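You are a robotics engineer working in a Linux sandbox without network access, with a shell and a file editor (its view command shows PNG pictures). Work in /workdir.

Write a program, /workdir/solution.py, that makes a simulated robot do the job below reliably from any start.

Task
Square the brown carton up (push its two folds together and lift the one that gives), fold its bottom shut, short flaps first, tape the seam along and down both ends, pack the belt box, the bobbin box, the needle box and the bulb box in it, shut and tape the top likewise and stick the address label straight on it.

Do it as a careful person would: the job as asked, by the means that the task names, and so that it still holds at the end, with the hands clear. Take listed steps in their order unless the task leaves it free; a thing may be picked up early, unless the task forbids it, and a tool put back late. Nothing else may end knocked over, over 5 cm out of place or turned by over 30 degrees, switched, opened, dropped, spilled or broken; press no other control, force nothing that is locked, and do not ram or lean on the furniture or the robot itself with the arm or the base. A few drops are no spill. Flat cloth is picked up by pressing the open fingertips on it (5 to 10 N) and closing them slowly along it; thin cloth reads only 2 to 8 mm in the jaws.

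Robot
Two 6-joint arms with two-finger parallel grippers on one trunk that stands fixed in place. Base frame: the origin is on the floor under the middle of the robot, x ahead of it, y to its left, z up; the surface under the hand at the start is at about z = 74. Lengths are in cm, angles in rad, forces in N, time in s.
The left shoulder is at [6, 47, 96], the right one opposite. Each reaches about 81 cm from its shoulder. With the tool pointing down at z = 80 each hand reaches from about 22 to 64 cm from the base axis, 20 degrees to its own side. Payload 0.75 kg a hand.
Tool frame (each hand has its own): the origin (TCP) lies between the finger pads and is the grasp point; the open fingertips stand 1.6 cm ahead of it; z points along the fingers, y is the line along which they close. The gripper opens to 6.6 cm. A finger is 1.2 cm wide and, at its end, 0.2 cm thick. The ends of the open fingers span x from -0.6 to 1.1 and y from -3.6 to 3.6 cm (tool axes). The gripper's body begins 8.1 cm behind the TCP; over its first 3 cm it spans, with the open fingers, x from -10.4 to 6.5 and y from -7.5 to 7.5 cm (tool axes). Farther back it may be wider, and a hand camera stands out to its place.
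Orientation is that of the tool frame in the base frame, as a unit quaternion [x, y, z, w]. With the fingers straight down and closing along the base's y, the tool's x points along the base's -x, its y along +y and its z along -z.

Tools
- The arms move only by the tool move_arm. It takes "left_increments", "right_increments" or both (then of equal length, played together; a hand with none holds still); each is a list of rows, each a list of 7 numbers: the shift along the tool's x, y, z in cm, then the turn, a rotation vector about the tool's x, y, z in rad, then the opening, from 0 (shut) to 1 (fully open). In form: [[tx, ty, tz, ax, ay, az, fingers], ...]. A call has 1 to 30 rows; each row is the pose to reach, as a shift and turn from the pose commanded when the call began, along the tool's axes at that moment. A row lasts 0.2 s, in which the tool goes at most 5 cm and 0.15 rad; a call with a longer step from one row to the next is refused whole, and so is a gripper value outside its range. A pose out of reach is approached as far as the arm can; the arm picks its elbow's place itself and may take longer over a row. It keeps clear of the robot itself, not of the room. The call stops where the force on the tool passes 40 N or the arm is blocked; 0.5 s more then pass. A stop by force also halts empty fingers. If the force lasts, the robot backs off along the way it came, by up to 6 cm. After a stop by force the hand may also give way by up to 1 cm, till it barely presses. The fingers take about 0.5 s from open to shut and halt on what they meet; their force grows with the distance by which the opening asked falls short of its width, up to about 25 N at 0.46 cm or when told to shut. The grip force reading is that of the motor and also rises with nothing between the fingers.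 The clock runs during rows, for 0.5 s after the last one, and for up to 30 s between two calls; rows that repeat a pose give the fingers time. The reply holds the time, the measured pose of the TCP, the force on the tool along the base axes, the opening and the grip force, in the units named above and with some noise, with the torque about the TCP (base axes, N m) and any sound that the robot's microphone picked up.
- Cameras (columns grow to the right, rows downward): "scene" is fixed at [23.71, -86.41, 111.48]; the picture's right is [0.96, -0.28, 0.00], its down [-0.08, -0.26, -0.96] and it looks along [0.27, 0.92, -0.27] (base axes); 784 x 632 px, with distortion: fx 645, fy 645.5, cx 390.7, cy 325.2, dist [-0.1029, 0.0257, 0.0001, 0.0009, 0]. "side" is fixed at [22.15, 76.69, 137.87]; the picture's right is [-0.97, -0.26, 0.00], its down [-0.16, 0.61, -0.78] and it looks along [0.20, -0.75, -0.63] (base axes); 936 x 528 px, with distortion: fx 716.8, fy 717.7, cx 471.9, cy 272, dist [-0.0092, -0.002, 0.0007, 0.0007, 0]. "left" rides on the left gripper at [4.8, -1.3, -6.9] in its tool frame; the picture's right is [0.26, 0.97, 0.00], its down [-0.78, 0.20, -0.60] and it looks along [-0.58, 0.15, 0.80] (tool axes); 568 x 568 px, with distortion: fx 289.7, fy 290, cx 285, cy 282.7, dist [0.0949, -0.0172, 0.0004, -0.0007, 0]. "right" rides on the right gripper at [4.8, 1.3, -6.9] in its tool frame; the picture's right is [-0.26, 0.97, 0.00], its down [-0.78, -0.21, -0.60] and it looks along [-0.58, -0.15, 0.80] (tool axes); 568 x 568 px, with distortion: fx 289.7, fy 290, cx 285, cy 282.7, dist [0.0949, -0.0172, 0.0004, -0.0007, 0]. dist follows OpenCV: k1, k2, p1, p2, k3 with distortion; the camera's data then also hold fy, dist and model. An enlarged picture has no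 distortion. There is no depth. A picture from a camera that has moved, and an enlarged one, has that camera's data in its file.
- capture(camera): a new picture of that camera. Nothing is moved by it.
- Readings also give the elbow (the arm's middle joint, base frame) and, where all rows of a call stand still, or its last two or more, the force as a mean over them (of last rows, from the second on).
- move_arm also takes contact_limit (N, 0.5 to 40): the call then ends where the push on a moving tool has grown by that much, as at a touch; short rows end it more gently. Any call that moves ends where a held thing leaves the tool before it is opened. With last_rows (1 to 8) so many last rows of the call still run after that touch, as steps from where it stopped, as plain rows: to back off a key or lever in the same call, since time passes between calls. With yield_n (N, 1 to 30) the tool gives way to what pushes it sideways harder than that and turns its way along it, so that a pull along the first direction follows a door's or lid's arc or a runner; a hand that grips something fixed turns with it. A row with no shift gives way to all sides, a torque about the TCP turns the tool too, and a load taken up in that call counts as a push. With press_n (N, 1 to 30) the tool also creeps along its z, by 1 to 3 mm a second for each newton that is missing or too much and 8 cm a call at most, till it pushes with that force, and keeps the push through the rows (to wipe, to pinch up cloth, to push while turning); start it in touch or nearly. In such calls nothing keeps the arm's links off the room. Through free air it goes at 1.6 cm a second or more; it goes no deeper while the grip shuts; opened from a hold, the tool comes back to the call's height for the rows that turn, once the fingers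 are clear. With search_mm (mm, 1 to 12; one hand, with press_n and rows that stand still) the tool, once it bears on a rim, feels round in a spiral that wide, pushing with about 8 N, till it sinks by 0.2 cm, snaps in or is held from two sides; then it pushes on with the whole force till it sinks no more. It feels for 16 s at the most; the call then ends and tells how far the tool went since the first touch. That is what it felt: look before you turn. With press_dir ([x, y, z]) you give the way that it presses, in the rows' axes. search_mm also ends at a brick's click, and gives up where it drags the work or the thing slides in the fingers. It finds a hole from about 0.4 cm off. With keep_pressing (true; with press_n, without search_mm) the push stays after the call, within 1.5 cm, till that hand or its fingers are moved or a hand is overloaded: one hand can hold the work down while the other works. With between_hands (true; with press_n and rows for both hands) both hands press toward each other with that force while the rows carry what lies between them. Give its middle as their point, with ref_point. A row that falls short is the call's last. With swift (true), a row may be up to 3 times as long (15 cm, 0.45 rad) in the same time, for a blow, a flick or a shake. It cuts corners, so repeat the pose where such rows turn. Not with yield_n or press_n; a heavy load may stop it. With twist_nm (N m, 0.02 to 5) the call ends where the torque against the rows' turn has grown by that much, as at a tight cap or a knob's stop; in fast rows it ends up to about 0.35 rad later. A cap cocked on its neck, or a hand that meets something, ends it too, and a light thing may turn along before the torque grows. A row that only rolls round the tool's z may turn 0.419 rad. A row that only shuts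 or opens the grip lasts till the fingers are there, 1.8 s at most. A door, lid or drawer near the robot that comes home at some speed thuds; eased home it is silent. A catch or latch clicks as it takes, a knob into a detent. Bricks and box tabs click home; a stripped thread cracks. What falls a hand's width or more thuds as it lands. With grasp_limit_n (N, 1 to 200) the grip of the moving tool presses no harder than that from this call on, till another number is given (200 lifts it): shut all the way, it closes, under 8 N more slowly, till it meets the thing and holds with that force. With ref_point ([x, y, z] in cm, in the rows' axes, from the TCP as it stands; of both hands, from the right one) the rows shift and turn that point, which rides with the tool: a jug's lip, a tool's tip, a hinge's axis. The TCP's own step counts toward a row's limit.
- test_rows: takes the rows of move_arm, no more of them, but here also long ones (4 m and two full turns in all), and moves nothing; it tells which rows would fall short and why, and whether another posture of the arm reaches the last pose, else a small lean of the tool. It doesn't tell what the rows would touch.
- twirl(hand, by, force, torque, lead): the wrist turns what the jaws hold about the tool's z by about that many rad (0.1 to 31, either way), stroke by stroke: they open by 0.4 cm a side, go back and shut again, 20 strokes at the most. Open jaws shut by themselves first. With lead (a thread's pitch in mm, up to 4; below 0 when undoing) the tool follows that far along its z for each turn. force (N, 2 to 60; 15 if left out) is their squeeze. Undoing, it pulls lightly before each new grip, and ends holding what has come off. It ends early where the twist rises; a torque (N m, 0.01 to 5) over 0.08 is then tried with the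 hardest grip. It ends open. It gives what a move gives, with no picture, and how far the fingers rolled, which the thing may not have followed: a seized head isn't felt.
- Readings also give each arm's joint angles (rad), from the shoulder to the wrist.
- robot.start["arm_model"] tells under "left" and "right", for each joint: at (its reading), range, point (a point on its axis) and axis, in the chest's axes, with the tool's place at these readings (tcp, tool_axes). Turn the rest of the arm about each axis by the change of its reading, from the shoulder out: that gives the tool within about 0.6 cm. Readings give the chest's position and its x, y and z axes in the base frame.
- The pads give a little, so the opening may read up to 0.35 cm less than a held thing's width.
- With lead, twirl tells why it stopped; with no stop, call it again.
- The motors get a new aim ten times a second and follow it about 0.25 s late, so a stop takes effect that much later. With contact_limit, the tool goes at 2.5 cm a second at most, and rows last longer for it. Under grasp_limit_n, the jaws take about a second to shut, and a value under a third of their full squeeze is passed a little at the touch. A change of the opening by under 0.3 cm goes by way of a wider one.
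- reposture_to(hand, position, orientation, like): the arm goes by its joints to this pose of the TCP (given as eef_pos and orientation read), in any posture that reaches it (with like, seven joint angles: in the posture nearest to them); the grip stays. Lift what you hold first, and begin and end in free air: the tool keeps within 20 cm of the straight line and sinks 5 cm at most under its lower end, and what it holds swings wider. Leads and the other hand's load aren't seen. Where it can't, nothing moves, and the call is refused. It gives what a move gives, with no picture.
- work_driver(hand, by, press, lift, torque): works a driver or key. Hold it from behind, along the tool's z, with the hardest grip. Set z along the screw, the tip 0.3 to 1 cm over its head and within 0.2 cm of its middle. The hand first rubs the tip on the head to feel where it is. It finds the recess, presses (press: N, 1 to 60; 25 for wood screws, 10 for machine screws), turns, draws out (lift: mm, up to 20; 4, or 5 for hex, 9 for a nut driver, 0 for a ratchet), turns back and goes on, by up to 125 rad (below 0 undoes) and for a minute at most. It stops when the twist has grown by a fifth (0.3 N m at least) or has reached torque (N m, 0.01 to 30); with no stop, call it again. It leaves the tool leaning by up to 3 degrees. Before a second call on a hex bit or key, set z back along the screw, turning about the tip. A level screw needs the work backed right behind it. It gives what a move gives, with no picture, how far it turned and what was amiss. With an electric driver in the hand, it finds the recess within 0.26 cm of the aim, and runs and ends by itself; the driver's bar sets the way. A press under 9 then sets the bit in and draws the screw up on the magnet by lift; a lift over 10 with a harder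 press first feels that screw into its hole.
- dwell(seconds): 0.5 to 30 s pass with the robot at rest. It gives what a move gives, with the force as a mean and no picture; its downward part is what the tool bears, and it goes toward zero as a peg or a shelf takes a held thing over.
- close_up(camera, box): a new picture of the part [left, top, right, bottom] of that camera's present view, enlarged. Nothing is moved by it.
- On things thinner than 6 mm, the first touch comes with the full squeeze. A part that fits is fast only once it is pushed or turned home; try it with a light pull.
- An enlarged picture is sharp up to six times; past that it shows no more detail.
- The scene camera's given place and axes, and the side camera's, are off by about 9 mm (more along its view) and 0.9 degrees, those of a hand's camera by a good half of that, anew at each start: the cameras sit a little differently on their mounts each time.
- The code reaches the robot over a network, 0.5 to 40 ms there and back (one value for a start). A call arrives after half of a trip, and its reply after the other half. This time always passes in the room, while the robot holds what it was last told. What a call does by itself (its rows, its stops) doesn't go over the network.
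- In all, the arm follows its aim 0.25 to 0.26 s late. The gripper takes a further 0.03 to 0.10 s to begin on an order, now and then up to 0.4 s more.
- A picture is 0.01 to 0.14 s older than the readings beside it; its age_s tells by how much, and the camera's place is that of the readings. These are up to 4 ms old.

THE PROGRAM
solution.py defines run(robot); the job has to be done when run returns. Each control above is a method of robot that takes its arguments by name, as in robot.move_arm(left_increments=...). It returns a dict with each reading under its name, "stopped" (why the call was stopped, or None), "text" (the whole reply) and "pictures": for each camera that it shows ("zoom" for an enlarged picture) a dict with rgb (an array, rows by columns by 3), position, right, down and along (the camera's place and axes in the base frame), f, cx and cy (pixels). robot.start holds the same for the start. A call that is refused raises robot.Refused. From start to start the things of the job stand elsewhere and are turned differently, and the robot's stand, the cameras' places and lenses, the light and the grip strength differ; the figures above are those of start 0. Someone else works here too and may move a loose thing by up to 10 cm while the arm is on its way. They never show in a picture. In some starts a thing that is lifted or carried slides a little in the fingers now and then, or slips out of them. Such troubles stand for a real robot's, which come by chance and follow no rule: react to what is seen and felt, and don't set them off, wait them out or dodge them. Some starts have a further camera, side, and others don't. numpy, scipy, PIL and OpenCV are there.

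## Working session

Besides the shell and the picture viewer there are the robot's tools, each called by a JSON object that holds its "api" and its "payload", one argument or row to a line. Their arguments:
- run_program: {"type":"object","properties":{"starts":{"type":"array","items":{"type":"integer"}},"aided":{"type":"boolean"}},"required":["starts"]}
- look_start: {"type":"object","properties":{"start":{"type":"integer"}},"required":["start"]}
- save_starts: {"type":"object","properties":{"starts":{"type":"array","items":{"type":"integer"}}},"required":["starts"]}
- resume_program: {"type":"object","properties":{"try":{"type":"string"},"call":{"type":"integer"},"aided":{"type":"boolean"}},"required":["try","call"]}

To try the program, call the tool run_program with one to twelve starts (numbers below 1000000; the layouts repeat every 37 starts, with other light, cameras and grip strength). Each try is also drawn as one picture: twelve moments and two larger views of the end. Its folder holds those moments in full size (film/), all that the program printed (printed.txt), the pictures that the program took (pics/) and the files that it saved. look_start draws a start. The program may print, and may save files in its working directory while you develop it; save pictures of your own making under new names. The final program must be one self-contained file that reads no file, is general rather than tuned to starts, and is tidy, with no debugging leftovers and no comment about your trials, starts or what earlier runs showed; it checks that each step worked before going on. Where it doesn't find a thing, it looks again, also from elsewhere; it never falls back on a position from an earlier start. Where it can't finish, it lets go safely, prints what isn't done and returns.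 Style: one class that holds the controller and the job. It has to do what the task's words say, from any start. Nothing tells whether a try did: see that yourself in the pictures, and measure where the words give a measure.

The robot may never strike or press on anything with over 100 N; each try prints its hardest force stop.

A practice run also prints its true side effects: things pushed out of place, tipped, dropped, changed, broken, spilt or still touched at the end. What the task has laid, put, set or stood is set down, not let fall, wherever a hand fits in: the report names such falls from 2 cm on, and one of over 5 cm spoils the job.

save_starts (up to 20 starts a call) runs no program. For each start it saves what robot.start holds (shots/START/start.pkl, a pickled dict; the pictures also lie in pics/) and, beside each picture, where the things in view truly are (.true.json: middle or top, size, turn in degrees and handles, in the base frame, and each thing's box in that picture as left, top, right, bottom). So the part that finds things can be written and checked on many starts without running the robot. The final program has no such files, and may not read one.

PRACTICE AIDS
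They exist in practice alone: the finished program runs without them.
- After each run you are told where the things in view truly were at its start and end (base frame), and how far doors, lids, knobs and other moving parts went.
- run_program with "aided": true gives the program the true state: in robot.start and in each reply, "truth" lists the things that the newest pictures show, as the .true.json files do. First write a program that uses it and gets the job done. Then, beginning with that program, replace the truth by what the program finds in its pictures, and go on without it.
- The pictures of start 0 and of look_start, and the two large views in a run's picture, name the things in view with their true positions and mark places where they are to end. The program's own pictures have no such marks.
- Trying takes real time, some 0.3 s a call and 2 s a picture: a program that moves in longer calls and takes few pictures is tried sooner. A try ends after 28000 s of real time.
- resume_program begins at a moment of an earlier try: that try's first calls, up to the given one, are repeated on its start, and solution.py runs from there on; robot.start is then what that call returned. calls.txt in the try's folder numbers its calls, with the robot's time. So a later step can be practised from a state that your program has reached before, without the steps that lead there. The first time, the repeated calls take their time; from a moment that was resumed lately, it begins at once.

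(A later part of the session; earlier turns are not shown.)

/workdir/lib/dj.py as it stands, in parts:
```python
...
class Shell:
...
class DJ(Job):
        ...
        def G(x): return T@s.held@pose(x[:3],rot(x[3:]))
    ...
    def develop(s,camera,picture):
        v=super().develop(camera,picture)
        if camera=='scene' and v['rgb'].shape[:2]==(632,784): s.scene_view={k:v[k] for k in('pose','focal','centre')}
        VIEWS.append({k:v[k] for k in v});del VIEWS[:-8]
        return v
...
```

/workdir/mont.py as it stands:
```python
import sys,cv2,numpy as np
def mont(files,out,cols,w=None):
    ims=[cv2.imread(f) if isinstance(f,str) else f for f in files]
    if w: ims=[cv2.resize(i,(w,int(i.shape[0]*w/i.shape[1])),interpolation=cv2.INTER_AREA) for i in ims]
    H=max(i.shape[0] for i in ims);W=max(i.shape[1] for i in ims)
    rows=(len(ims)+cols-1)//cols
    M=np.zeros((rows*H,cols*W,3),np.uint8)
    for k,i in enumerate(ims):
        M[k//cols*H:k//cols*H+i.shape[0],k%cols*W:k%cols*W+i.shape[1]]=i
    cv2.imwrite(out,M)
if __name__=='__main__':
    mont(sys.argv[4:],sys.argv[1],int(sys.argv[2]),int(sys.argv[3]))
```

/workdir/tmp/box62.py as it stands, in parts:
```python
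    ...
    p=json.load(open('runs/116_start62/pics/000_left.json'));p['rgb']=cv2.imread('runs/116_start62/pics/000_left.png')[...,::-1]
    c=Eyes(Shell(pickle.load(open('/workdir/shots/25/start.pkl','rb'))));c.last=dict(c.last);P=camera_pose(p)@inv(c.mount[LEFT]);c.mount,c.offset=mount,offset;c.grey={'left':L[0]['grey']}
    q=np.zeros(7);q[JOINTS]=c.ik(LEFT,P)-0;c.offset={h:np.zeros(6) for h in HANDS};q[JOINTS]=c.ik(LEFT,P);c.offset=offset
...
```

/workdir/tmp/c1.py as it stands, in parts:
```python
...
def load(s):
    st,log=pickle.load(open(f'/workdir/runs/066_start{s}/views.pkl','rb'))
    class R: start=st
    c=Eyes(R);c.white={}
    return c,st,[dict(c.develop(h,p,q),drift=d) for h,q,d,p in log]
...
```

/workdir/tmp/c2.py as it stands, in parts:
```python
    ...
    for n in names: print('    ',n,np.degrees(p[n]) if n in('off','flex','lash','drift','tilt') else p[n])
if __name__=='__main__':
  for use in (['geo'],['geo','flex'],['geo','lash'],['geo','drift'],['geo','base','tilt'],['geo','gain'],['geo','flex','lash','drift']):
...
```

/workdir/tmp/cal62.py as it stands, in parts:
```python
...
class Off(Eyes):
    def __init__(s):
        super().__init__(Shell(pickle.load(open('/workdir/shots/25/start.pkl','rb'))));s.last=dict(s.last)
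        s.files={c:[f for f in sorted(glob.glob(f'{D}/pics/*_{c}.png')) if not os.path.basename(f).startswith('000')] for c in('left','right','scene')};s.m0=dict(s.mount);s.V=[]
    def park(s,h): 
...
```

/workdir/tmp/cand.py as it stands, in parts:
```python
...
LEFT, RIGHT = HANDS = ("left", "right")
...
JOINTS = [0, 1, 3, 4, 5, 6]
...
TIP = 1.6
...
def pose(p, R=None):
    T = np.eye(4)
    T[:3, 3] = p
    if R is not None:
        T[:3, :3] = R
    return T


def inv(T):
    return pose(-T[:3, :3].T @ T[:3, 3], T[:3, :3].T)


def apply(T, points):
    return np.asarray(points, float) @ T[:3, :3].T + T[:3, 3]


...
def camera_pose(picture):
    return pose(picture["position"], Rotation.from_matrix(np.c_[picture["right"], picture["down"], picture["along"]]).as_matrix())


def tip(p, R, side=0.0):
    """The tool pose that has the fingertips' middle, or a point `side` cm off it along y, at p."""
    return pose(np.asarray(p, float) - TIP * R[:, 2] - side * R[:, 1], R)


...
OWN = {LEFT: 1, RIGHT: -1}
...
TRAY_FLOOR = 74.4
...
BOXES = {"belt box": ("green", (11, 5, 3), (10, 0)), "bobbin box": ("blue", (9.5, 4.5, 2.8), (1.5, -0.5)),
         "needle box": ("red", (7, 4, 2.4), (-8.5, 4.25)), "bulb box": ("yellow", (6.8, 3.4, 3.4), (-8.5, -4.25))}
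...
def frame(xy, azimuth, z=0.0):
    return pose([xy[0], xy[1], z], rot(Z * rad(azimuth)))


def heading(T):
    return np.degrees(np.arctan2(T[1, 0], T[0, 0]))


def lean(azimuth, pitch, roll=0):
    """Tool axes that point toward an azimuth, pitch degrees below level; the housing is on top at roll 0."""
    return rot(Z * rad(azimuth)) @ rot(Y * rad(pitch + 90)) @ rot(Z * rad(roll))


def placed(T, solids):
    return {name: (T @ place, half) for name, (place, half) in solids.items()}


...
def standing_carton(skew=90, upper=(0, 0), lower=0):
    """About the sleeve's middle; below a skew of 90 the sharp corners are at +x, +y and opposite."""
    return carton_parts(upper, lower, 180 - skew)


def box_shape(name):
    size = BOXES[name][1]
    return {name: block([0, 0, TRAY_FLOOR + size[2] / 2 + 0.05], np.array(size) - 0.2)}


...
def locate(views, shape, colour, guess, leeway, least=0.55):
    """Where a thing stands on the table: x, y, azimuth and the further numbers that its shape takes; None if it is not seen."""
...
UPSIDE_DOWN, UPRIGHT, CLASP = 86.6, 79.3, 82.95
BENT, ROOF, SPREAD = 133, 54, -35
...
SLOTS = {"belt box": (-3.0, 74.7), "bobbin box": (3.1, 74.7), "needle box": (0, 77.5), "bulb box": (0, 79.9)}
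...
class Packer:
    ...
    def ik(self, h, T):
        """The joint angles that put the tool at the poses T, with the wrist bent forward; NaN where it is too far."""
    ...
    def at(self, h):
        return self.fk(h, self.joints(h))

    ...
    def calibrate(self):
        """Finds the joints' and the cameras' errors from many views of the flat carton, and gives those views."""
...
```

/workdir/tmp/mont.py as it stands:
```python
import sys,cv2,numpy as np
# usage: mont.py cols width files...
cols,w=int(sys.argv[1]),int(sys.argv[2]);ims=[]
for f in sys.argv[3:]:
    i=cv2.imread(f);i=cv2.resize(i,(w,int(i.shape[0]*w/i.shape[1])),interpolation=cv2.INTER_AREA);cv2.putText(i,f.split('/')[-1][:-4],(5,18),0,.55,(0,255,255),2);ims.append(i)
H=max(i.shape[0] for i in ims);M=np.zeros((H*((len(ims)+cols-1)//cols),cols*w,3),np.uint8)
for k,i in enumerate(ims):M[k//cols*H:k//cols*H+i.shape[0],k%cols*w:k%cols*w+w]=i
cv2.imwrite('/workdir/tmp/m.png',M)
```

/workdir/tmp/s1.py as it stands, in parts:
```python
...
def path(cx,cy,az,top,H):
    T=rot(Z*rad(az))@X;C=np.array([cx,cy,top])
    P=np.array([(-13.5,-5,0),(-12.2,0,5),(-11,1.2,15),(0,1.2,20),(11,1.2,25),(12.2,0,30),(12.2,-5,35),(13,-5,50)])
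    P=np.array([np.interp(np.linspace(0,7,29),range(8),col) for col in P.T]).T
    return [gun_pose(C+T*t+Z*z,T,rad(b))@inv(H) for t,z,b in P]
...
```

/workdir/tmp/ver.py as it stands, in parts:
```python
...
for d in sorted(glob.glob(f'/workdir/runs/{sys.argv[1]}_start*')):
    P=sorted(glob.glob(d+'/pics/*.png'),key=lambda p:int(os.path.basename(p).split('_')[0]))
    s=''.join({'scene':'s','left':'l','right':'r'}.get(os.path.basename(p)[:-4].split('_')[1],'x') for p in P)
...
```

View /workdir/tmp/m.png

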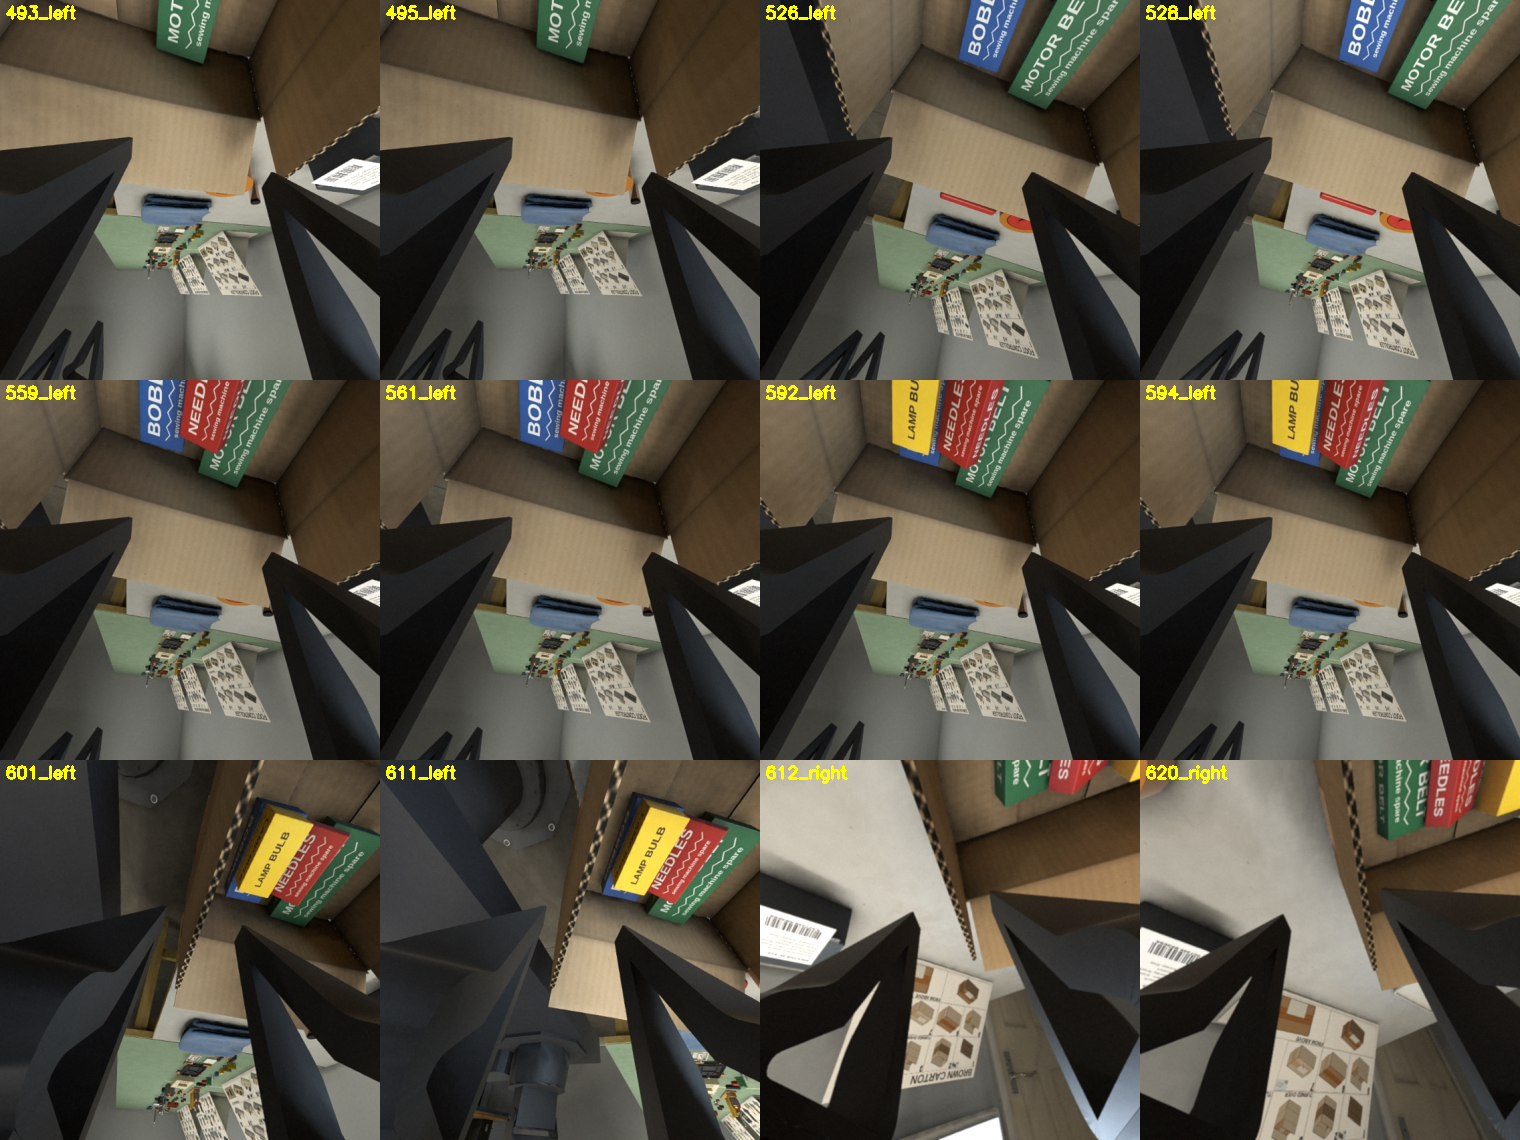

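```bash
cd /workdir && nproc; cat lib/dj.py | cut -c1-220; cat dev_solution.py
```

```text
2
import pickle,os,glob,json,time,traceback,sys
from job import *
import see
np.set_printoptions(precision=1,suppress=True,linewidth=200)
INDEX='/workdir/runs/states.txt'
def draw(v,solids=None,colour=None):
    im=np.ascontiguousarray(v['rgb'][...,::-1]);im[v['hidden']]=im[v['hidden']]*.7
    if colour: im[cv2.Canny((colour_map(v,colour)>.5).astype(np.uint8)*255,50,100)>0]=(255,0,0)
    if solids: im[cv2.Canny(silhouette(v,corners(solids))*255,50,100)>0]=(0,255,0)
    return im
class Shell:
    def __init__(s,start): s.start=start
class DJ(Job):
    pried=0.0;shoot=();loud=True;dry=False;edge=28
    level, feet, upper, gun_home, done, way_back, gun_out, bound_for = UPSIDE_DOWN, 0, (0, 0), None, 0, {}, False, None
    def __init__(s,robot):
        if 'arm_model' in robot.start and robot.start.get('t',0)<1e-6:
            super().__init__(robot);s.n=0
        else:
            key=np.r_[robot.start['t']/20,robot.start['left_eef_pos'],robot.start['right_eef_pos']]
            rows=[json.loads(l) for l in open(INDEX)]
            row=min(rows[::-1],key=lambda r:np.abs(np.array(r[1])-key).sum());print('resume',row[0],np.abs(np.array(row[1])-key).sum().round(2))
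            s.__dict__.update(pickle.load(open(row[0],'rb')));s.robot=robot;s.last=robot.start;s.limits[5]=-3.034,3.034
        s.shots=[];s.truth={t['name']:t for t in robot.start.get('truth',[])};s.heard=[]
    heard=[]
    def save(s,name):
        d=lambda:{k:v for k,v in s.__dict__.items() if k not in('robot','shots','last','truth','shoot','loud','until','guns','watch','patience','quiet','variant')}
        if s.dry: pickle.dump(d(),open(f'/workdir/tmp/dry/{s.tag}_last.pkl','wb'))
        else:
            if s.lastcall!='move_arm': s.call('dwell',seconds=.5)
            path=os.path.abspath(f's{s.n}.pkl');pickle.dump(d(),open(path,'wb'))
            key=np.r_[s.last['t']/20,s.last['left_eef_pos'],s.last['right_eef_pos']]
            open(INDEX,'a').write(json.dumps([path,key.tolist(),s.n])+'\n');print(f'== {s.done} {name} #{s.n}')
        if s.until and s.until in name: raise Done()
    def call(s,name,**kw):
        s.n+=1;s.lastcall=name;r=super().call(name,**kw)
        if r.get('pictures'):
            for t in r.get('truth',[]):s.truth[t['name']]=t
            s.moved(r.get('truth',[]))
        if name=='move_arm':
            extra=[l for l in r['text'].split('\n') if not l.startswith(('left_','right_','chest','t:','stops so far')) and 'joints allow' not in l]
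            if extra: print('   !',s.n,str(extra)[:150])
        return r
    def moved(s,truth):
        known=s.__dict__.setdefault('known',{})
        for t in truth:
            n=t['name']
            if n.startswith(('brown carton','folded')) or 'centre' not in t or (n=='red tape gun' and s.gun_out) or n==getattr(s,'held_name',0) and s.way_back or (n=='address label' and s.done>32): continue
            p=np.r_[t['centre'],t.get('tilt',0)/10];o=known.get(n)
            if o is None or np.abs(p-o[0]).max()>.55:
                if o is not None: print(f'   MOVED {n} #{o[1]}..{s.n} by',p[:3]-o[0][:3],'tilt',t.get('tilt'))
                known[n]=[p,s.n]
            else: o[1]=s.n
    def say(s,*w): print('  ',*[round(float(x),2) if isinstance(x,float) else x for x in w])
    def force(s,h): return np.array(s.last[h+'_contact_force'])
    def mark(s,tag,hands=HANDS):
        if len(s.load[RIGHT]) and getattr(s,'guns',0): s.gun_truth(tag)
        elif s.loud: print(tag,'#%d'%s.n,*[f"{h[0]}: tip {s.tip_at(h)} err {s.at(h)[:3,3]-s.goal(h)[:3,3]} F {s.force(h).round(0)} g {s.gap(h)}" for h in hands])
        if s.shoot=='all' or tag in s.shoot: s.snap(tag)
    def boxes(s,tag):
        if not getattr(s,'watch',0) or s.dry: return
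        s.truth={};s.look(LEFT);c=s.truth.get('brown carton inside')
        print(tag,s.n,'tip',s.tip_at(LEFT),c and c['top'][:2],*[f"{n[:3]}{t['centre']}t{t['tilt']}" for n in BOXES for t in [s.truth.get(n)] if t and t['centre'][1]<12])
    def gun_truth(s,tag):
        K=s.carton();s.truth={};s.call('capture',camera='scene')
        if 'red tape gun' not in s.truth: s.call('capture',camera='right')
        g=s.truth.get('red tape gun');T=s.at(RIGHT);est=apply(inv(K)@T@s.held,ROLLER)-Z*TOP
        if not g or s.done not in(11,30): print(tag,'#%d'%s.n,'g',s.gap(RIGHT));return
        def G(x): return T@s.held@pose(x[:3],rot(x[3:]))
        def r(x): return np.r_[apply(G(x),[0,1.5,0])-g['centre'],apply(G(x),[-9.5,0,0])-g['handles'][0],(np.degrees(np.arccos(G(x)[2,2]))-g['tilt'])*.2,(np.abs(G(x)[2,:3])@[15.35,6.25,2.9]*2-np.diff(g['foot_top_z']))*.5,
        xx=least_squares(r,np.zeros(6)).x;Gt=G(xx);c=s.truth.get('brown carton');Kt=K
        if c:
            Kt=frame(c['centre'][:2],heading(K)+(c['yaw']-heading(K)+90)%180-90,s.level);Kt=Kt@pose(Y*7.67*np.sign((inv(Kt)@K)[1,3]))
        A=inv(Kt)@Gt;B=inv(K)@T@s.held;b=lambda A:np.degrees(np.arctan2(-A[0,0],-A[2,0]))
        print(f' G {tag:8s} #{s.n} est',est,'true',apply(A,ROLLER)-Z*TOP,'axis',np.degrees(A[[0,2],2]).round(),'b %.0f/%.0f'%(b(B),b(A)),'K',(inv(K)@Kt)[:2,3],'%.0f'%heading(inv(K)@Kt),'g',s.gap(RIGHT),'rot',np.degrees(x
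    def snap(s,tag,centre=None,size=24):
        if centre is None:
            centre=np.mean([T[:3,3] for n,(T,_) in s.solids.items() if n.startswith('carton')] or [np.r_[s.places['carton'][:2],82]],0)
        v=s.scene_view;uv=project(v,centre);r=size*v['focal'][0]/np.linalg.norm(v['pose'][:3,3]-centre)
        uv=np.clip(uv,[r,r*.85],[783-r,631-r*.85])
        s.truth={};im=s.call('close_up',camera='scene',box=[int(uv[0]-r),int(uv[1]-r*.85),int(uv[0]+r),int(uv[1]+r*.85)])['pictures']['zoom']['rgb']
        s.add(im[...,::-1],tag);s.show(tag)
    def sketch(s,v,solids,colour):
        if not s.dry: s.add(draw(v,solids,colour),'fit')
    def add(s,im,tag):
        im=np.ascontiguousarray(im);cv2.putText(im,f'{tag} #{s.n}',(8,34),0,im.shape[1]/600,(0,255,255),2);s.shots.append(im);cv2.imwrite(f'snap_{len(s.shots):02d}.jpg',im)
    def develop(s,camera,picture):
        v=super().develop(camera,picture)
        if camera=='scene' and v['rgb'].shape[:2]==(632,784): s.scene_view={k:v[k] for k in('pose','focal','centre')}
        VIEWS.append({k:v[k] for k in v});del VIEWS[:-8]
        return v
    def show(s,tag=''):
        o=[]
        for n,t in sorted(s.truth.items()):
            if 'now' in t:
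                if abs(t['now'])>1.5 and n not in('brown carton back wall','brown carton left wall'): o.append(''.join(w[0] for w in n.split()[2:])+':%.0f'%t['now'])
            elif n=='brown carton':o.append(f"{t.get('centre')}y{t.get('yaw')}t{t.get('tilt')}")
        if o:print('   T',tag,' '.join(o))
    def sheet(s,cols=4,w=400):
        ims=[cv2.resize(i,(w,int(i.shape[0]*w/i.shape[1])),interpolation=cv2.INTER_AREA) for i in s.shots]
        if not ims:return
        H=max(i.shape[0] for i in ims);cols=min(cols,len(ims));M=np.zeros((H*((len(ims)+cols-1)//cols),cols*w,3),np.uint8)
        for k,i in enumerate(ims):M[k//cols*H:k//cols*H+i.shape[0],k%cols*w:k%cols*w+w]=i
        cv2.imwrite('sheet.jpg',M);cv2.imwrite('/workdir/tmp/m.png',M)
    def trouble(s,what):
        print('   at',s.n,[f'{x.name}:{x.lineno}' for x in traceback.extract_tb(sys.exc_info()[2])][1:])
        if s.dry: raise Done()
        if hasattr(s,'scene_view'): s.snap('trouble');pickle.dump(VIEWS[-8:],open(f'trouble_{s.n}.pkl','wb'))
        s.troubles=getattr(s,'troubles',0)+1
        if s.troubles>s.patience: raise Done()
    patience=5;until=None
    def drive(s,until=None):
        t0=time.time();s.until=until;s.troubles=0;out=sys.stdout
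        if s.quiet: sys.stdout=open('log.txt','w',buffering=1)
        try: s.work()
        except Done: pass
        except Exception: traceback.print_exc(file=sys.stdout);print('CRASH')
        finally:
            s.sheet();print('real %.0fs'%(time.time()-t0));sys.stdout=out
            if s.quiet: print(*[l[:170] for l in open('log.txt') if l.startswith(('Could','   at ','Not done','The carton','real','CRASH','   label off','   few rips','   bare'))],sep='')
    quiet=False
class Done(Exception): pass
VIEWS=[];GUNS=[]

class Dry(DJ):
    """offline: perfect tracking, things are where they are expected"""
    dry=True;loud=False
        s.__dict__.update(pickle.load(open(path,'rb')));s.shots=[];s.truth={};s.worst={};s.limits[5]=-3.034,3.034;s.last={};s.robot=Shell(0);s.robot.Refused=KeyboardInterrupt;s.done=s.done or 1;s.call('dwell');s.tag=os.p
    def call(s,name,**kw):
        s.n+=1;s.last=dict(s.last,t=0,stopped=None,text='');s.heard=['rip']*5+['snap']
        for h in HANDS:
            q=np.zeros(7);q[JOINTS]=s.aim[h]-s.offset[h];s.last[h+'_joint angles']=q;T=s.fk(h,q[JOINTS]);s.last[h+'_eef_pos']=T[:3,3];s.last[h+'_orientation']=Rotation.from_matrix(T[:3,:3]).as_quat()
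            s.last[h+'_finger_gap']=s.opening[h]*6.6
        return s.last
    def look(s,camera,*a): return {'rgb':np.zeros((2,2,3)),'camera':camera,'pose':s.at(camera)@s.mount[camera] if camera in HANDS else s.scene_view['pose']}
    def find(s,name,h,shape,colour,guess,leeway,views,least=0):
        s.places[name]=np.array(guess,float);return s.places[name]
    def mark(s,tag,hands=HANDS):
        g={h[0]+':'+k:round(float(v[0]),1) for h in HANDS for k,v in s.gaps(h,s.aim[h],('carton','table')).items() if v[0]<.3}
        if g and 'grip' not in tag and tag!='bent': print('   tight',tag,g)
    def sheet(s): pass
    def sight_gun(s): pass
    def sight_turn(s,*a): return 0
    def sight_label(s): T=s.at(RIGHT)@s.held;s.look_from(LEFT,T[:3,3],26,facing=T[:3,2])
    def check_tape(s): s.park(LEFT)
    def check_box(s,n): pass
    def lift(s,*a,**k): pass
    def has_gun(s): return s.gun_out
    def gap(s,h): return 2.2 if h==RIGHT and s.gun_out else 6.6
    def fold(s,K,kind,*a):
        super().fold(K,kind,*a)
        if kind==LONG and not s.feet: s.places['carton'][2]-=float(os.environ.get('TURN',8))
        return True
    def touch_table(s,*a): super().touch_table(*a);return 0
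    def add(s,*a): pass
    def tips_apart(s): return 38.0 if s.tip_at(RIGHT)[2]<78 else 35.0
    def say(s,*w):
        if s.loud: print('  ',*[round(x,1) if isinstance(x,float) else x for x in w])
    def why(s,h,way,ignore=('arm',),**o):
        Q=s.ik(h,np.array(way));lee=s.leeway(h,Q)
        if lee.min()<=0:
            i=int(lee.argmin());return f'reach[{i}] q={np.round(Q[i],2).tolist()}'
        j=np.abs(np.diff(Q,axis=0)).max() if len(Q)>1 else 0
        g={k:(float(v.min()),int(v.argmin())) for k,v in s.gaps(h,Q,ignore,**o).items()}
        return f'lee {8*lee.min():.1f} q5min {Q[:,4].min():.2f} jump {j:.1f} '+' '.join(f'{k}[{i}]:{v:.1f}' for k,(v,i) in sorted(g.items(),key=lambda e:e[1][0])[:2])
import sys; sys.path.insert(0,'/workdir/lib')
from dj import *
def run(robot):
    c=DJ(robot);c.guns=1;c.watch=1;c.loud=True;c.shoot='all';c.patience=3;c.quiet=True
    c.drive()
```

```bash
cd /workdir && python tmp/ver.py 119; ls runs/119_start62/pics | grep png | awk -F_ '$1>560' | tr '\n' ' ' | sed 's/.png//g'
```

```text
start206 [('300_', 1, 2), ('590_', 1, 2)]
_start62 [('323_', 1, 2), ('656_', 1, 3), ('760_', 1, 4), ('862_', 1, 6), ('949_', 1, 2)]
_start66 [('292_', 1, 2), ('570_', 1, 4)]
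_start67 [('293_', 1, 2), ('601_', 1, 2)]
_start68 [('321_', 1, 3), ('401_', 1, 2)]
_start69 [('304_', 1, 2), ('568_', 1, 2)]
562_scene 563_left 564_right 571_scene 572_left 573_right 577_right 585_scene 586_left 590_left 654_right 656_scene 657_left 658_right 660_right 662_left 664_left 666_left 674_scene 675_left 676_right 680_right 687_scene 688_left 692_left 758_right 760_scene 761_left 762_right 764_right 766_left 768_left 770_left 772_left 781_scene 782_left 783_right 786_right 796_scene 797_left 802_left 860_right 862_scene 863_left 864_right 866_right 868_left 870_left 872_left 874_left 876_left 878_left 886_scene 887_left 888_right 891_right 901_scene 902_left 906_left 947_right 949_scene 950_left 951_right 953_right 955_left 957_left 960_right 961_scene 967_right 975_left 977_left 979_left 980_scene 981_left 997_right 998_scene 
```

View /workdir/tmp/m.png

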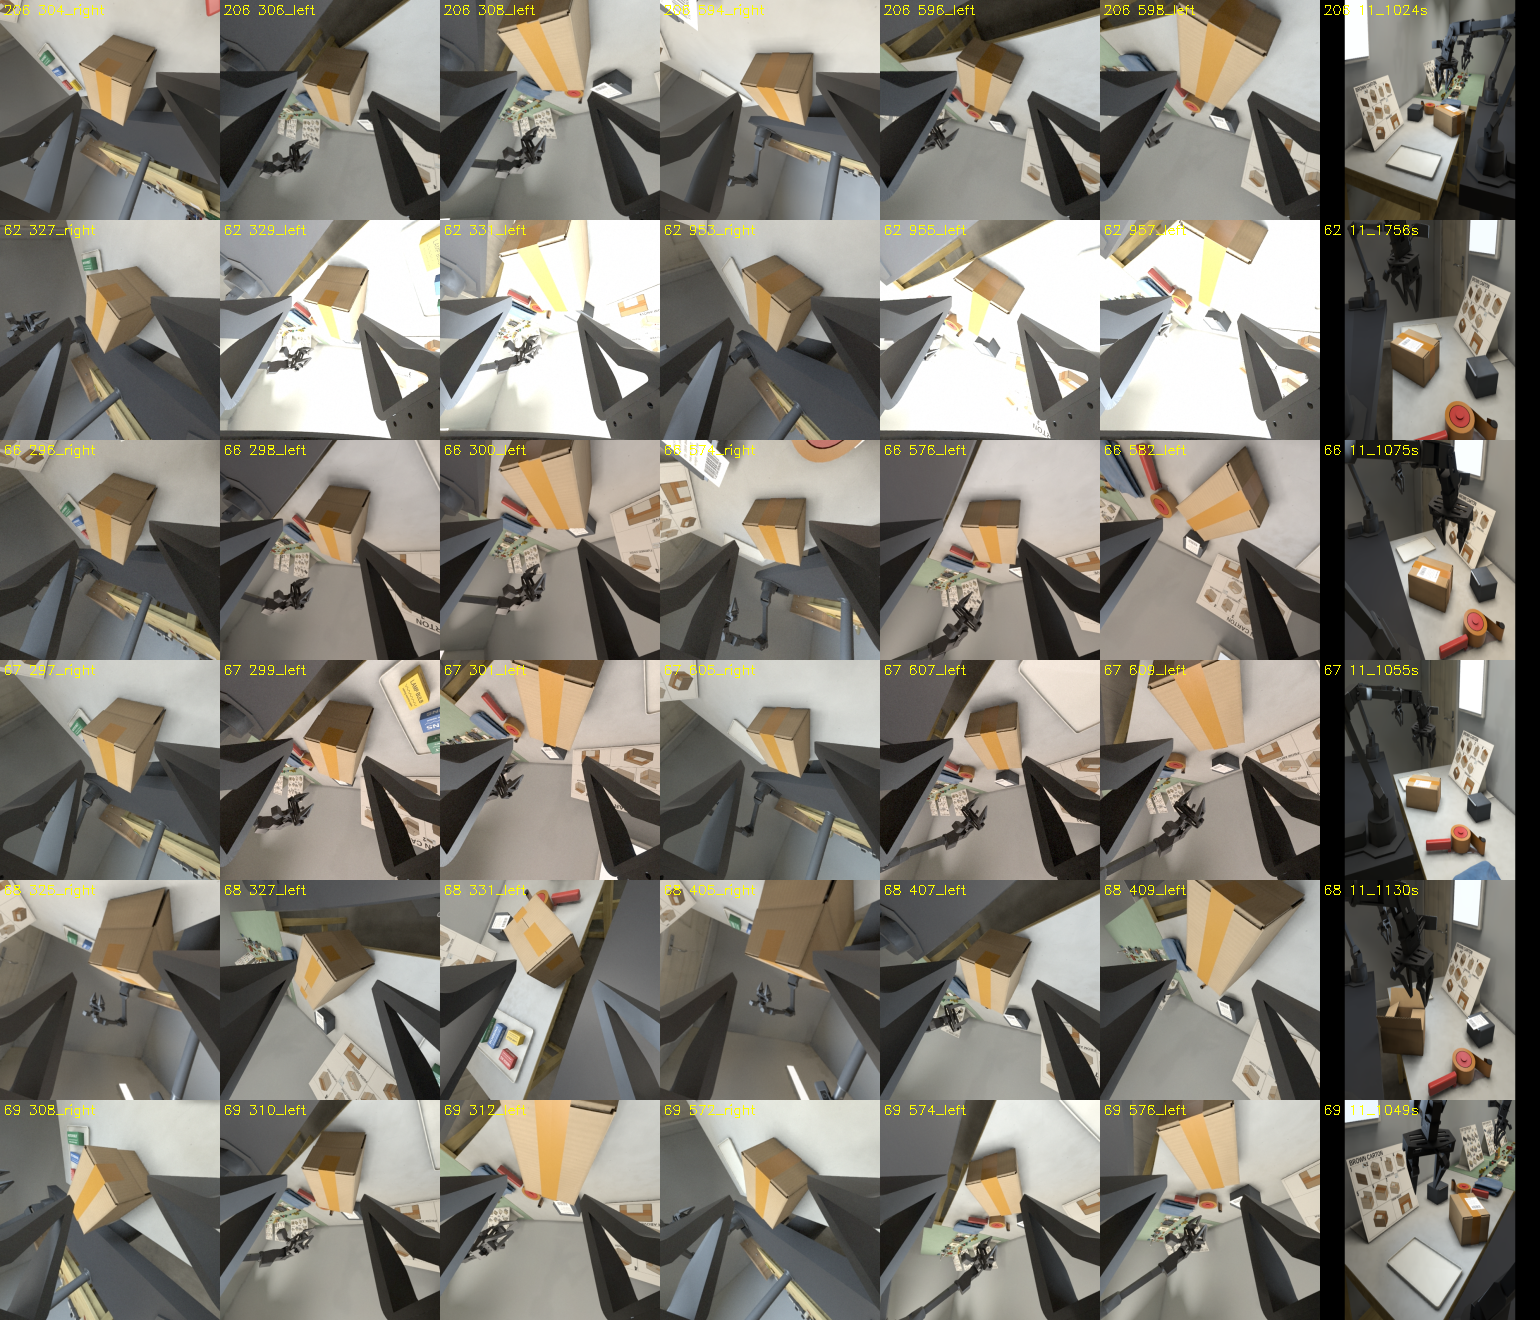

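```bash
cd /workdir && cat > tmp/gap.py <<'E'
import sys,pickle,glob,json,os,re; sys.path.insert(0,'/workdir/lib')
from dj import *
ST=pickle.load(open('/workdir/shots/25/start.pkl','rb'))
class Off(Eyes):
    def __init__(s,D):
        super().__init__(Shell(ST));s.last=dict(s.last);s.D=D;s.m0=dict(s.mount)
        s.files={c:[f for f in sorted(glob.glob(f'{D}/pics/*_{c}.png')) if not os.path.basename(f).startswith('000')] for c in('left','right','scene')};s.V=[]
    def park(s,h): s.put(h,tip([33, 36 * OWN[h], 103], lean(-25 * OWN[h], 70)))
    def put(s,h,T):
        q=np.zeros(7);q[JOINTS]=s.ik(h,T)-s.offset[h]*0;s.last[h+'_joint angles']=q;s.last[h+'_eef_pos']=T[:3,3];s.last[h+'_orientation']=Rotation.from_matrix(T[:3,:3]).as_quat()
    def file(s,f):
        c=f[:-4].split('_')[-1];p=json.load(open(f[:-4]+'.json'));p['rgb']=cv2.imread(f)[...,::-1].copy()
        if c in HANDS: s.put(c,camera_pose(p)@inv(s.m0[c]))
        return s.develop(c,p)
    def look(s,c): return s.file(s.files[c].pop(0))
    def calibration_views(s,h,target):
        V=[s.look(h) for i in range(10)];s.park(h);return V
def packs(D):
    P=sorted(glob.glob(D+'/pics/*.png'),key=lambda p:int(os.path.basename(p).split('_')[0]))
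    P=[p for p in P if not p.endswith('side.png')];s=''.join(p[:-4].split('_')[-1][0] for p in P)
    return [(P[m.start()],P[m.start()+1],P[m.start()+2],P[m.start()+3],P[m.start()+4]) for m in re.finditer(r'srslrl',s)]
if __name__=='__main__':
  np.set_printoptions(precision=2)
  for D in sys.argv[1:]:
    c=Off(D);c.calibrate();Q=packs(D);print(D,len(Q));K=None
    for name,(s0,r0,s1,l1,r1) in zip(BOXES,Q):
        V=[c.file(f) for f in(r1,l1,s1)];H=c.at(LEFT)
        shape=lambda skew,*u:placed(pose(Z*UPRIGHT),standing_carton(skew,u,90))
        g=np.r_[H[:2,3],185,90,0,SPREAD,0,SPREAD] if K is None else x
        x=locate(V,shape,'brown',g,(12,12,20,2,8,8,8,8));K=frame(x[:2],x[2],UPRIGHT)
        out=[]
        for n in list(BOXES)[:list(BOXES).index(name)+1]:
            slot,floor=SLOTS[n];G=K@frame((slot,0),90)
            b=locate([V[1]],lambda:placed(pose(Z*(floor-TRAY_FLOOR)),box_shape(n)),BOXES[n][0],np.r_[G[:2,3],heading(G)],(2,2,10))
            out.append(None if b is None else np.r_[apply(inv(K),[*b[:2],0])[:2],b[2]-heading(G)])
        print('  ',name[:4],os.path.basename(l1),'K',x[:3],'tip',apply(inv(K)@H,Z*TIP),*out)
E
time python tmp/gap.py runs/119_start68 runs/119_start67 runs/119_start69
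```

```text
runs/119_start68 4
   belt 493_left.png K [ 37.3   -4.75 181.61] tip [-3.2   2.73 15.12] [-2.95  1.98 -2.78]
   bobb 526_left.png K [ 38.1   -4.68 180.63] tip [ 3.55  2.82 15.89] [-3.02  1.99  0.94] [4.01 1.34 1.84]
   need 559_left.png K [ 38.15  -4.81 181.31] tip [-0.24  1.63 14.63] [-3.13  1.95 -0.52] [4.09 1.22 2.52] [0.31 0.2  0.49]
   bulb 592_left.png K [ 38.08  -4.8  180.31] tip [-0.24 -0.21 15.37] [-3.25  1.88  0.15] None [ 0.26  0.09 -2.92] None
runs/119_start67 4
   belt 368_left.png K [ 33.8   -5.41 186.3 ] tip [-2.99  2.6  16.12] [-2.55  1.12 -0.7 ]
   bobb 403_left.png K [ 34.21  -5.48 186.01] tip [ 3.75  2.78 15.48] [-2.64  1.11  2.08] [ 3.81  1.19 -1.99]
   need 434_left.png K [ 34.23  -5.43 185.98] tip [-0.09  1.39 15.75] [-2.6   1.15  1.38] None [ 0.12 -0.04 -0.79]
   bulb 489_left.png K [ 33.94  -8.71 184.2 ] tip [ 0.09 -0.17 16.26] None [4.64 1.24 1.14] None [ 0.32  0.25 -0.83]
runs/119_start69 4
   belt 379_left.png K [ 36.25  -2.03 184.93] tip [-2.87  2.72 15.54] [-2.53  1.31 -2.3 ]
   bobb 407_left.png K [ 36.84  -2.23 184.32] tip [ 3.65  2.46 15.28] [-2.72  1.26  1.13] [ 3.72  1.09 -0.39]
   need 437_left.png K [ 36.95  -2.23 184.36] tip [ 0.16 -0.11 15.46] [-2.54  1.06  0.64] [3.91 0.92 0.73] [0.38 0.16 0.36]
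   bulb 466_left.png K [ 36.96  -2.25 184.48] tip [ 0.06 -0.21 16.02] None [4.97 1.02 1.08] None [0.37 0.12 0.04]
real	0m11.661s
user	0m13.566s
sys	0m0.490s
```

```bash
cd /workdir/runs/119_start62/pics && python /workdir/tmp/mont.py 5 300 660_right.png 662_left.png 664_left.png 666_left.png 764_right.png 766_left.png 768_left.png 770_left.png 772_left.png 866_right.png 868_left.png 870_left.png 872_left.png 876_left.png 878_left.png
```

```text
(no output)
```

View /workdir/tmp/m.png

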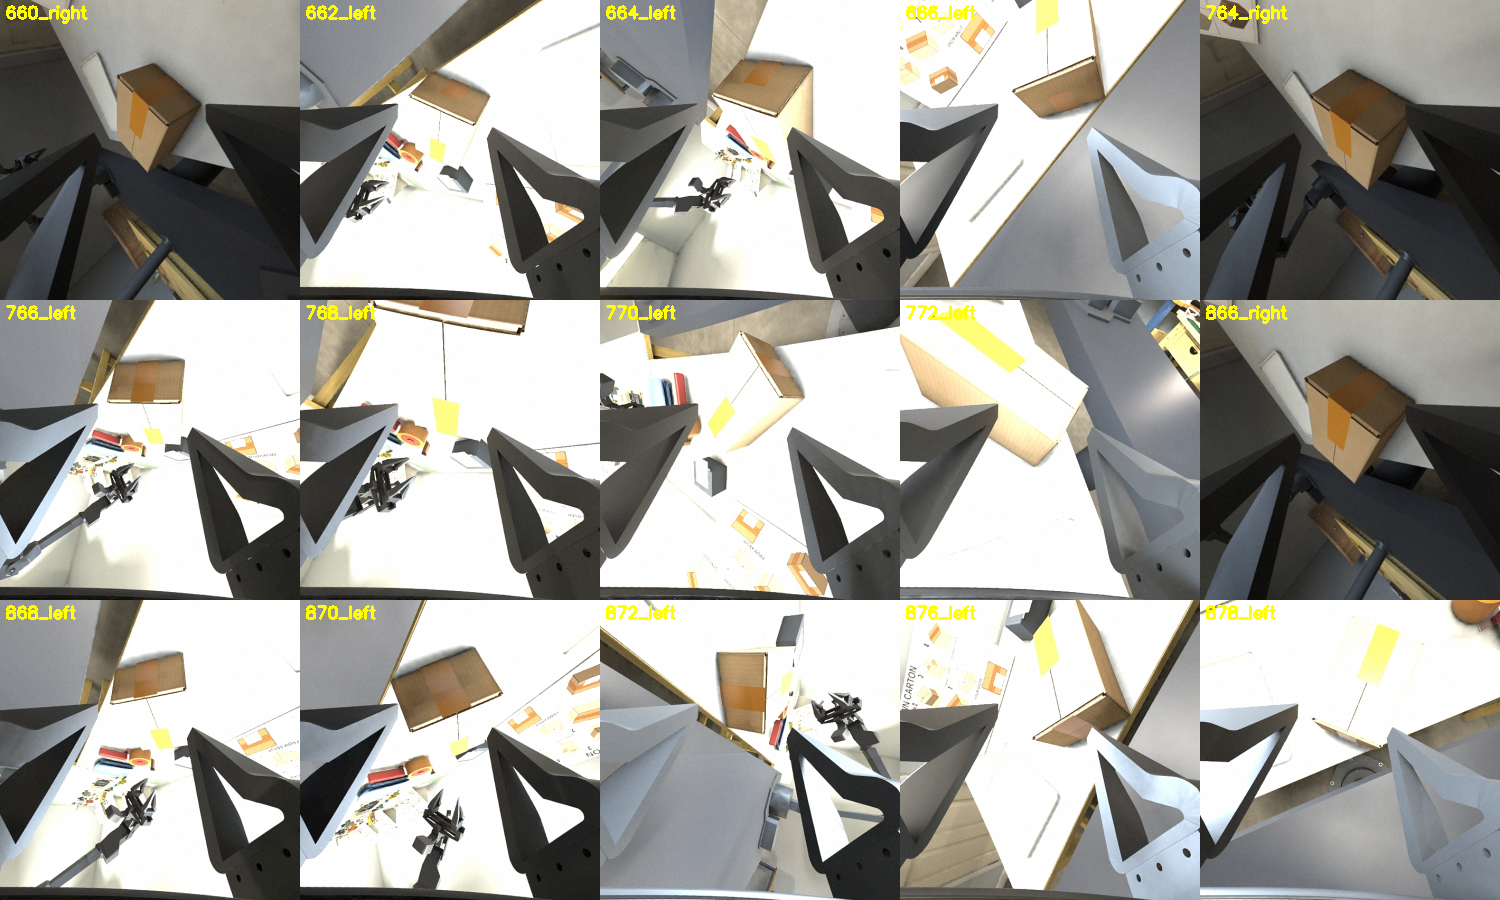

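```bash
cd /workdir && L=$(ls -d runs/11[2-6]_start* runs/119_start{206,66} | grep -v start62); echo $L | tr ' ' '\n' | OMP_NUM_THREADS=1 timeout 200 xargs -P2 -n1 sh -c 'python tmp/gap.py $0 2>&1 | tail -5 > tmp/gap_$(basename $0).txt'; for f in tmp/gap_1*.txt; do echo $(basename $f .txt | cut -c5-) $(grep -E "^   belt" $f | sed 's/.*K \(\[[^]]*\]\).*/\1/') $(grep -E "^   bobb" $f | sed 's/.*png//') N $(grep -E "^   need" $f | sed 's/.*\(\[[^]]*\]\|None\)$/\1/'); done
```

```text
112_start36 N
112_start37 [ 34.72 -2.13 185.52] K [ 35.14 -2.21 185.23] tip [ 3.71 2.48 15.36] [-3.17 0.25 3.66] [ 3.63 0.52 -0.48] N [ 0.23 -0.32 -0.32]
112_start38 [ 35.73 -1.68 185.59] K [ 35.83 -1.71 185.4 ] tip [ 2.89 2.86 15.24] [-4.34 1.39 1.45] [2.76 1.2 0.17] N [ 0.15 -0.18 0.08]
112_start39 [ 34.47 -6.24 184.17] K [ 34.82 -6.45 183.29] tip [ 3.09 2.46 15.68] [-4.03 1.38 -2.53] [2.99 1.49 0.36] N [ 0.18 0.47 -1.93]
112_start40 [ 35.62 -1.88 186.5 ] K [ 35.84 -1.91 186.1 ] tip [ 3.29 2.72 15.25] [ -4.22 0.88 -10.26] [2.99 0.9 0.05] N [ 0.16 -0.13 -0.28]
112_start41 [ 33.42 -5.98 174.88] K [ 33.96 -6.31 174.77] tip [ 3.85 2.72 15.84] [-2.54 0.96 0.44] [ 4.1 1.01 -0.67] N [ 0.05 0.55 -0.43]
113_start42 [ 34.99 -2.05 185.02] K [ 35.23 -2.04 184.62] tip [ 2.96 2.67 15.56] [-3.13 0.94 0.55] [3.04 0.92 0.47] N [ 0.48 -0. -1.16]
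113_start43 [ 35.32 -1.9 185.66] K [ 35.36 -1.77 185.07] tip [ 2.86 2.88 15.36] [-4.29 0.97 -2.38] [2.72 1.21 0.35] N [0.06 0.06 1.19]
113_start44 [ 33.17 -5.79 185.44] K [ 33.39 -5.9 185.39] tip [ 3.27 2.87 15.94] [-3.27 1.39 1.44] [3.24 1.64 0.14] N [ 0.06 0.22 -0.49]
113_start45 [ 35.39 -1.95 185.33] K [ 35.41 -1.91 184.06] tip [ 2.97 2.15 15.63] [-3.85 1.43 1.34] [2.9 1.63 0.72] N [ 0.12 0.19 -1.02]
113_start46 [ 31.75 -7.23 176.06] K [ 32.24 -7.48 176.25] tip [ 3.87 2.58 15.09] [-2.61 1.85 0.92] [ 3.69 1.36 -3.34] N [ 0.15 0.54 -2.3 ]
113_start47 [ 36.1 -1.76 185.2 ] K [ 36.22 -1.74 184.69] tip [ 3.09 2.91 15.68] [-4.27 1.16 5.95] [2.92 1.6 0.81] N [ 0.21 0.11 -0.13]
114_start48 [ 35.68 -1.87 184.95] K [ 36.22 -1.98 184.55] tip [ 3.24 2.68 15.58] [-2.84 1.03 -0.05] [ 3.14 1.27 -0.62] N [0.12 0.35 0.14]
114_start49 [ 35.93 -2.04 185.39] K [ 35.93 -2.01 185.3 ] tip [ 3.16 2.74 15.48] [-4.36 0.9 5.37] [2.79 1.26 0.45] N [ 0.09 0.12 -0.83]
114_start50 [ 35.75 -1.98 185.32] K [ 36.31 -2.19 185.55] tip [ 3.37 2.49 15.38] [-3.01 0.63 0.67] [3.53 0.68 0.21] N [ 0.19 -0.46 0.88]
114_start51 [ 35.01 -1.39 185.95] K [ 34.99 -1.47 186.42] tip [ 2.8 2.57 15.31] [-4.05 1.27 -0.27] [2.68 1.08 0.55] N [ 0.36 0.13 -1.17]
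114_start52 [ 35.85 -1.68 185.33] K [ 36.41 -1.71 184.44] tip [ 3.67 2.58 15.5 ] [-2.82 1.18 0.3 ] [ 3.64 1.2 -0.87] N [0.18 0.03 0.05]
114_start53 [ 35.98 -1.85 184.63] K [ 36.47 -2. 184.84] tip [ 3.66 2.5 15.78] [-2.9 1.25 -0.41] [ 3.85 1.32 -4.91] N [-0.06 -0.06 0.26]
115_start54 [ 36.55 -4.98 181.44] K [ 36.59 -4.98 181.01] tip [ 2.84 2.86 15.74] [-4.37 2.13 0.24] [ 2.79 1.64 -0.63] N [-0.08 0.7 -1.48]
115_start55 [ 35.91 -1.98 186. ] K [ 36.45 -2.11 184.51] tip [ 3.52 2.68 15.33] [-3.05 1.11 2.98] [ 3.57 1.63 -2.8 ] N [-0.01 0.16 0.14]
115_start56 [ 37.42 -4.13 184.04] K [ 37.43 -4.16 184.62] tip [ 3.41 2.85 15.73] [-3.96 1.03 1.49] [ 3.07 0.81 -0.21] N [ 0.12 0.55 -1.34]
115_start57 [ 33.54 -6.02 176.9 ] K [ 33.53 -5.98 175.57] tip [ 3.14 2.71 15.92] [-4.16 1.17 1.08] [ 2.99 1.27 -0.01] N [-0. 0.5 0.22]
115_start58 [ 36.55 -4.98 180.72] K [ 37.14 -5.3 181.17] tip [ 3.24 2.06 15.81] [-2.96 2.21 -0.85] [ 2.77 1.1 -1.14] N [-0.23 0.53 1.04]
115_start59 [ 37.37 -5.34 180.52] K [ 37.64 -5.37 180.67] tip [ 3.52 2.73 16.1 ] [-2.96 1.95 0.82] [ 3.7 1.29 -1.32] N [-0.05 0.16 -0.54]
116_start60 [ 35.5 -1.82 185.43] K [ 36.19 -1.79 184.96] tip [ 3.97 2.93 15.6 ] [-2.84 0.45 1.08] [ 3.98 0.78 -1.16] N [ 0.28 0.17 -0.01]
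116_start61 [ 35.53 -1.99 186.3 ] K [ 36.04 -1.82 185.09] tip [ 3.38 3.31 15.5 ] [-3.22 0.7 2.28] [3.8 0.82 0.17] N [ 0.02 -0.38 0.33]
116_start63 [ 35.85 -5.65 181.6 ] K [ 35.95 -5.64 181.1 ] tip [ 3.04 2.62 15.55] [-4.14 0.56 -2.41] [3. 0.58 0.1 ] N [-0.12 -0.08 -2.08]
116_start64 [ 35.47 -3.68 184.56] K [ 35.95 -3.78 184.52] tip [ 3.58 2.57 15.34] [-2.72 0.86 2.3 ] [ 3.66 1.05 -1.33] N [-0.15 -0.08 -1.17]
116_start65 [ 35.48 -1.28 184.54] K [ 36.28 -1.34 184.26] tip [ 3.57 2.75 15.54] [-2.96 1.4 -0.51] [ 3.72 -0.15 -1.24] N [-0.33 0.01 -0.18]
119_start206 [ 35.5 -2.05 187.46] K [ 36.13 -2.21 188.76] tip [ 3.5 1.06 15.52] [-3.1 1.3 -1.7] [ 3.13 -0.15 -1.84] N [ 0.32 0.36 -0.02]
119_start66 [ 35.49 -1.62 185.17] K [ 36.02 -1.73 185.16] tip [ 3.45 2.65 15.35] [-2.78 1.55 1.05] [ 3.63 1.32 -1.61] N [-0.19 -0.02 0.88]
```

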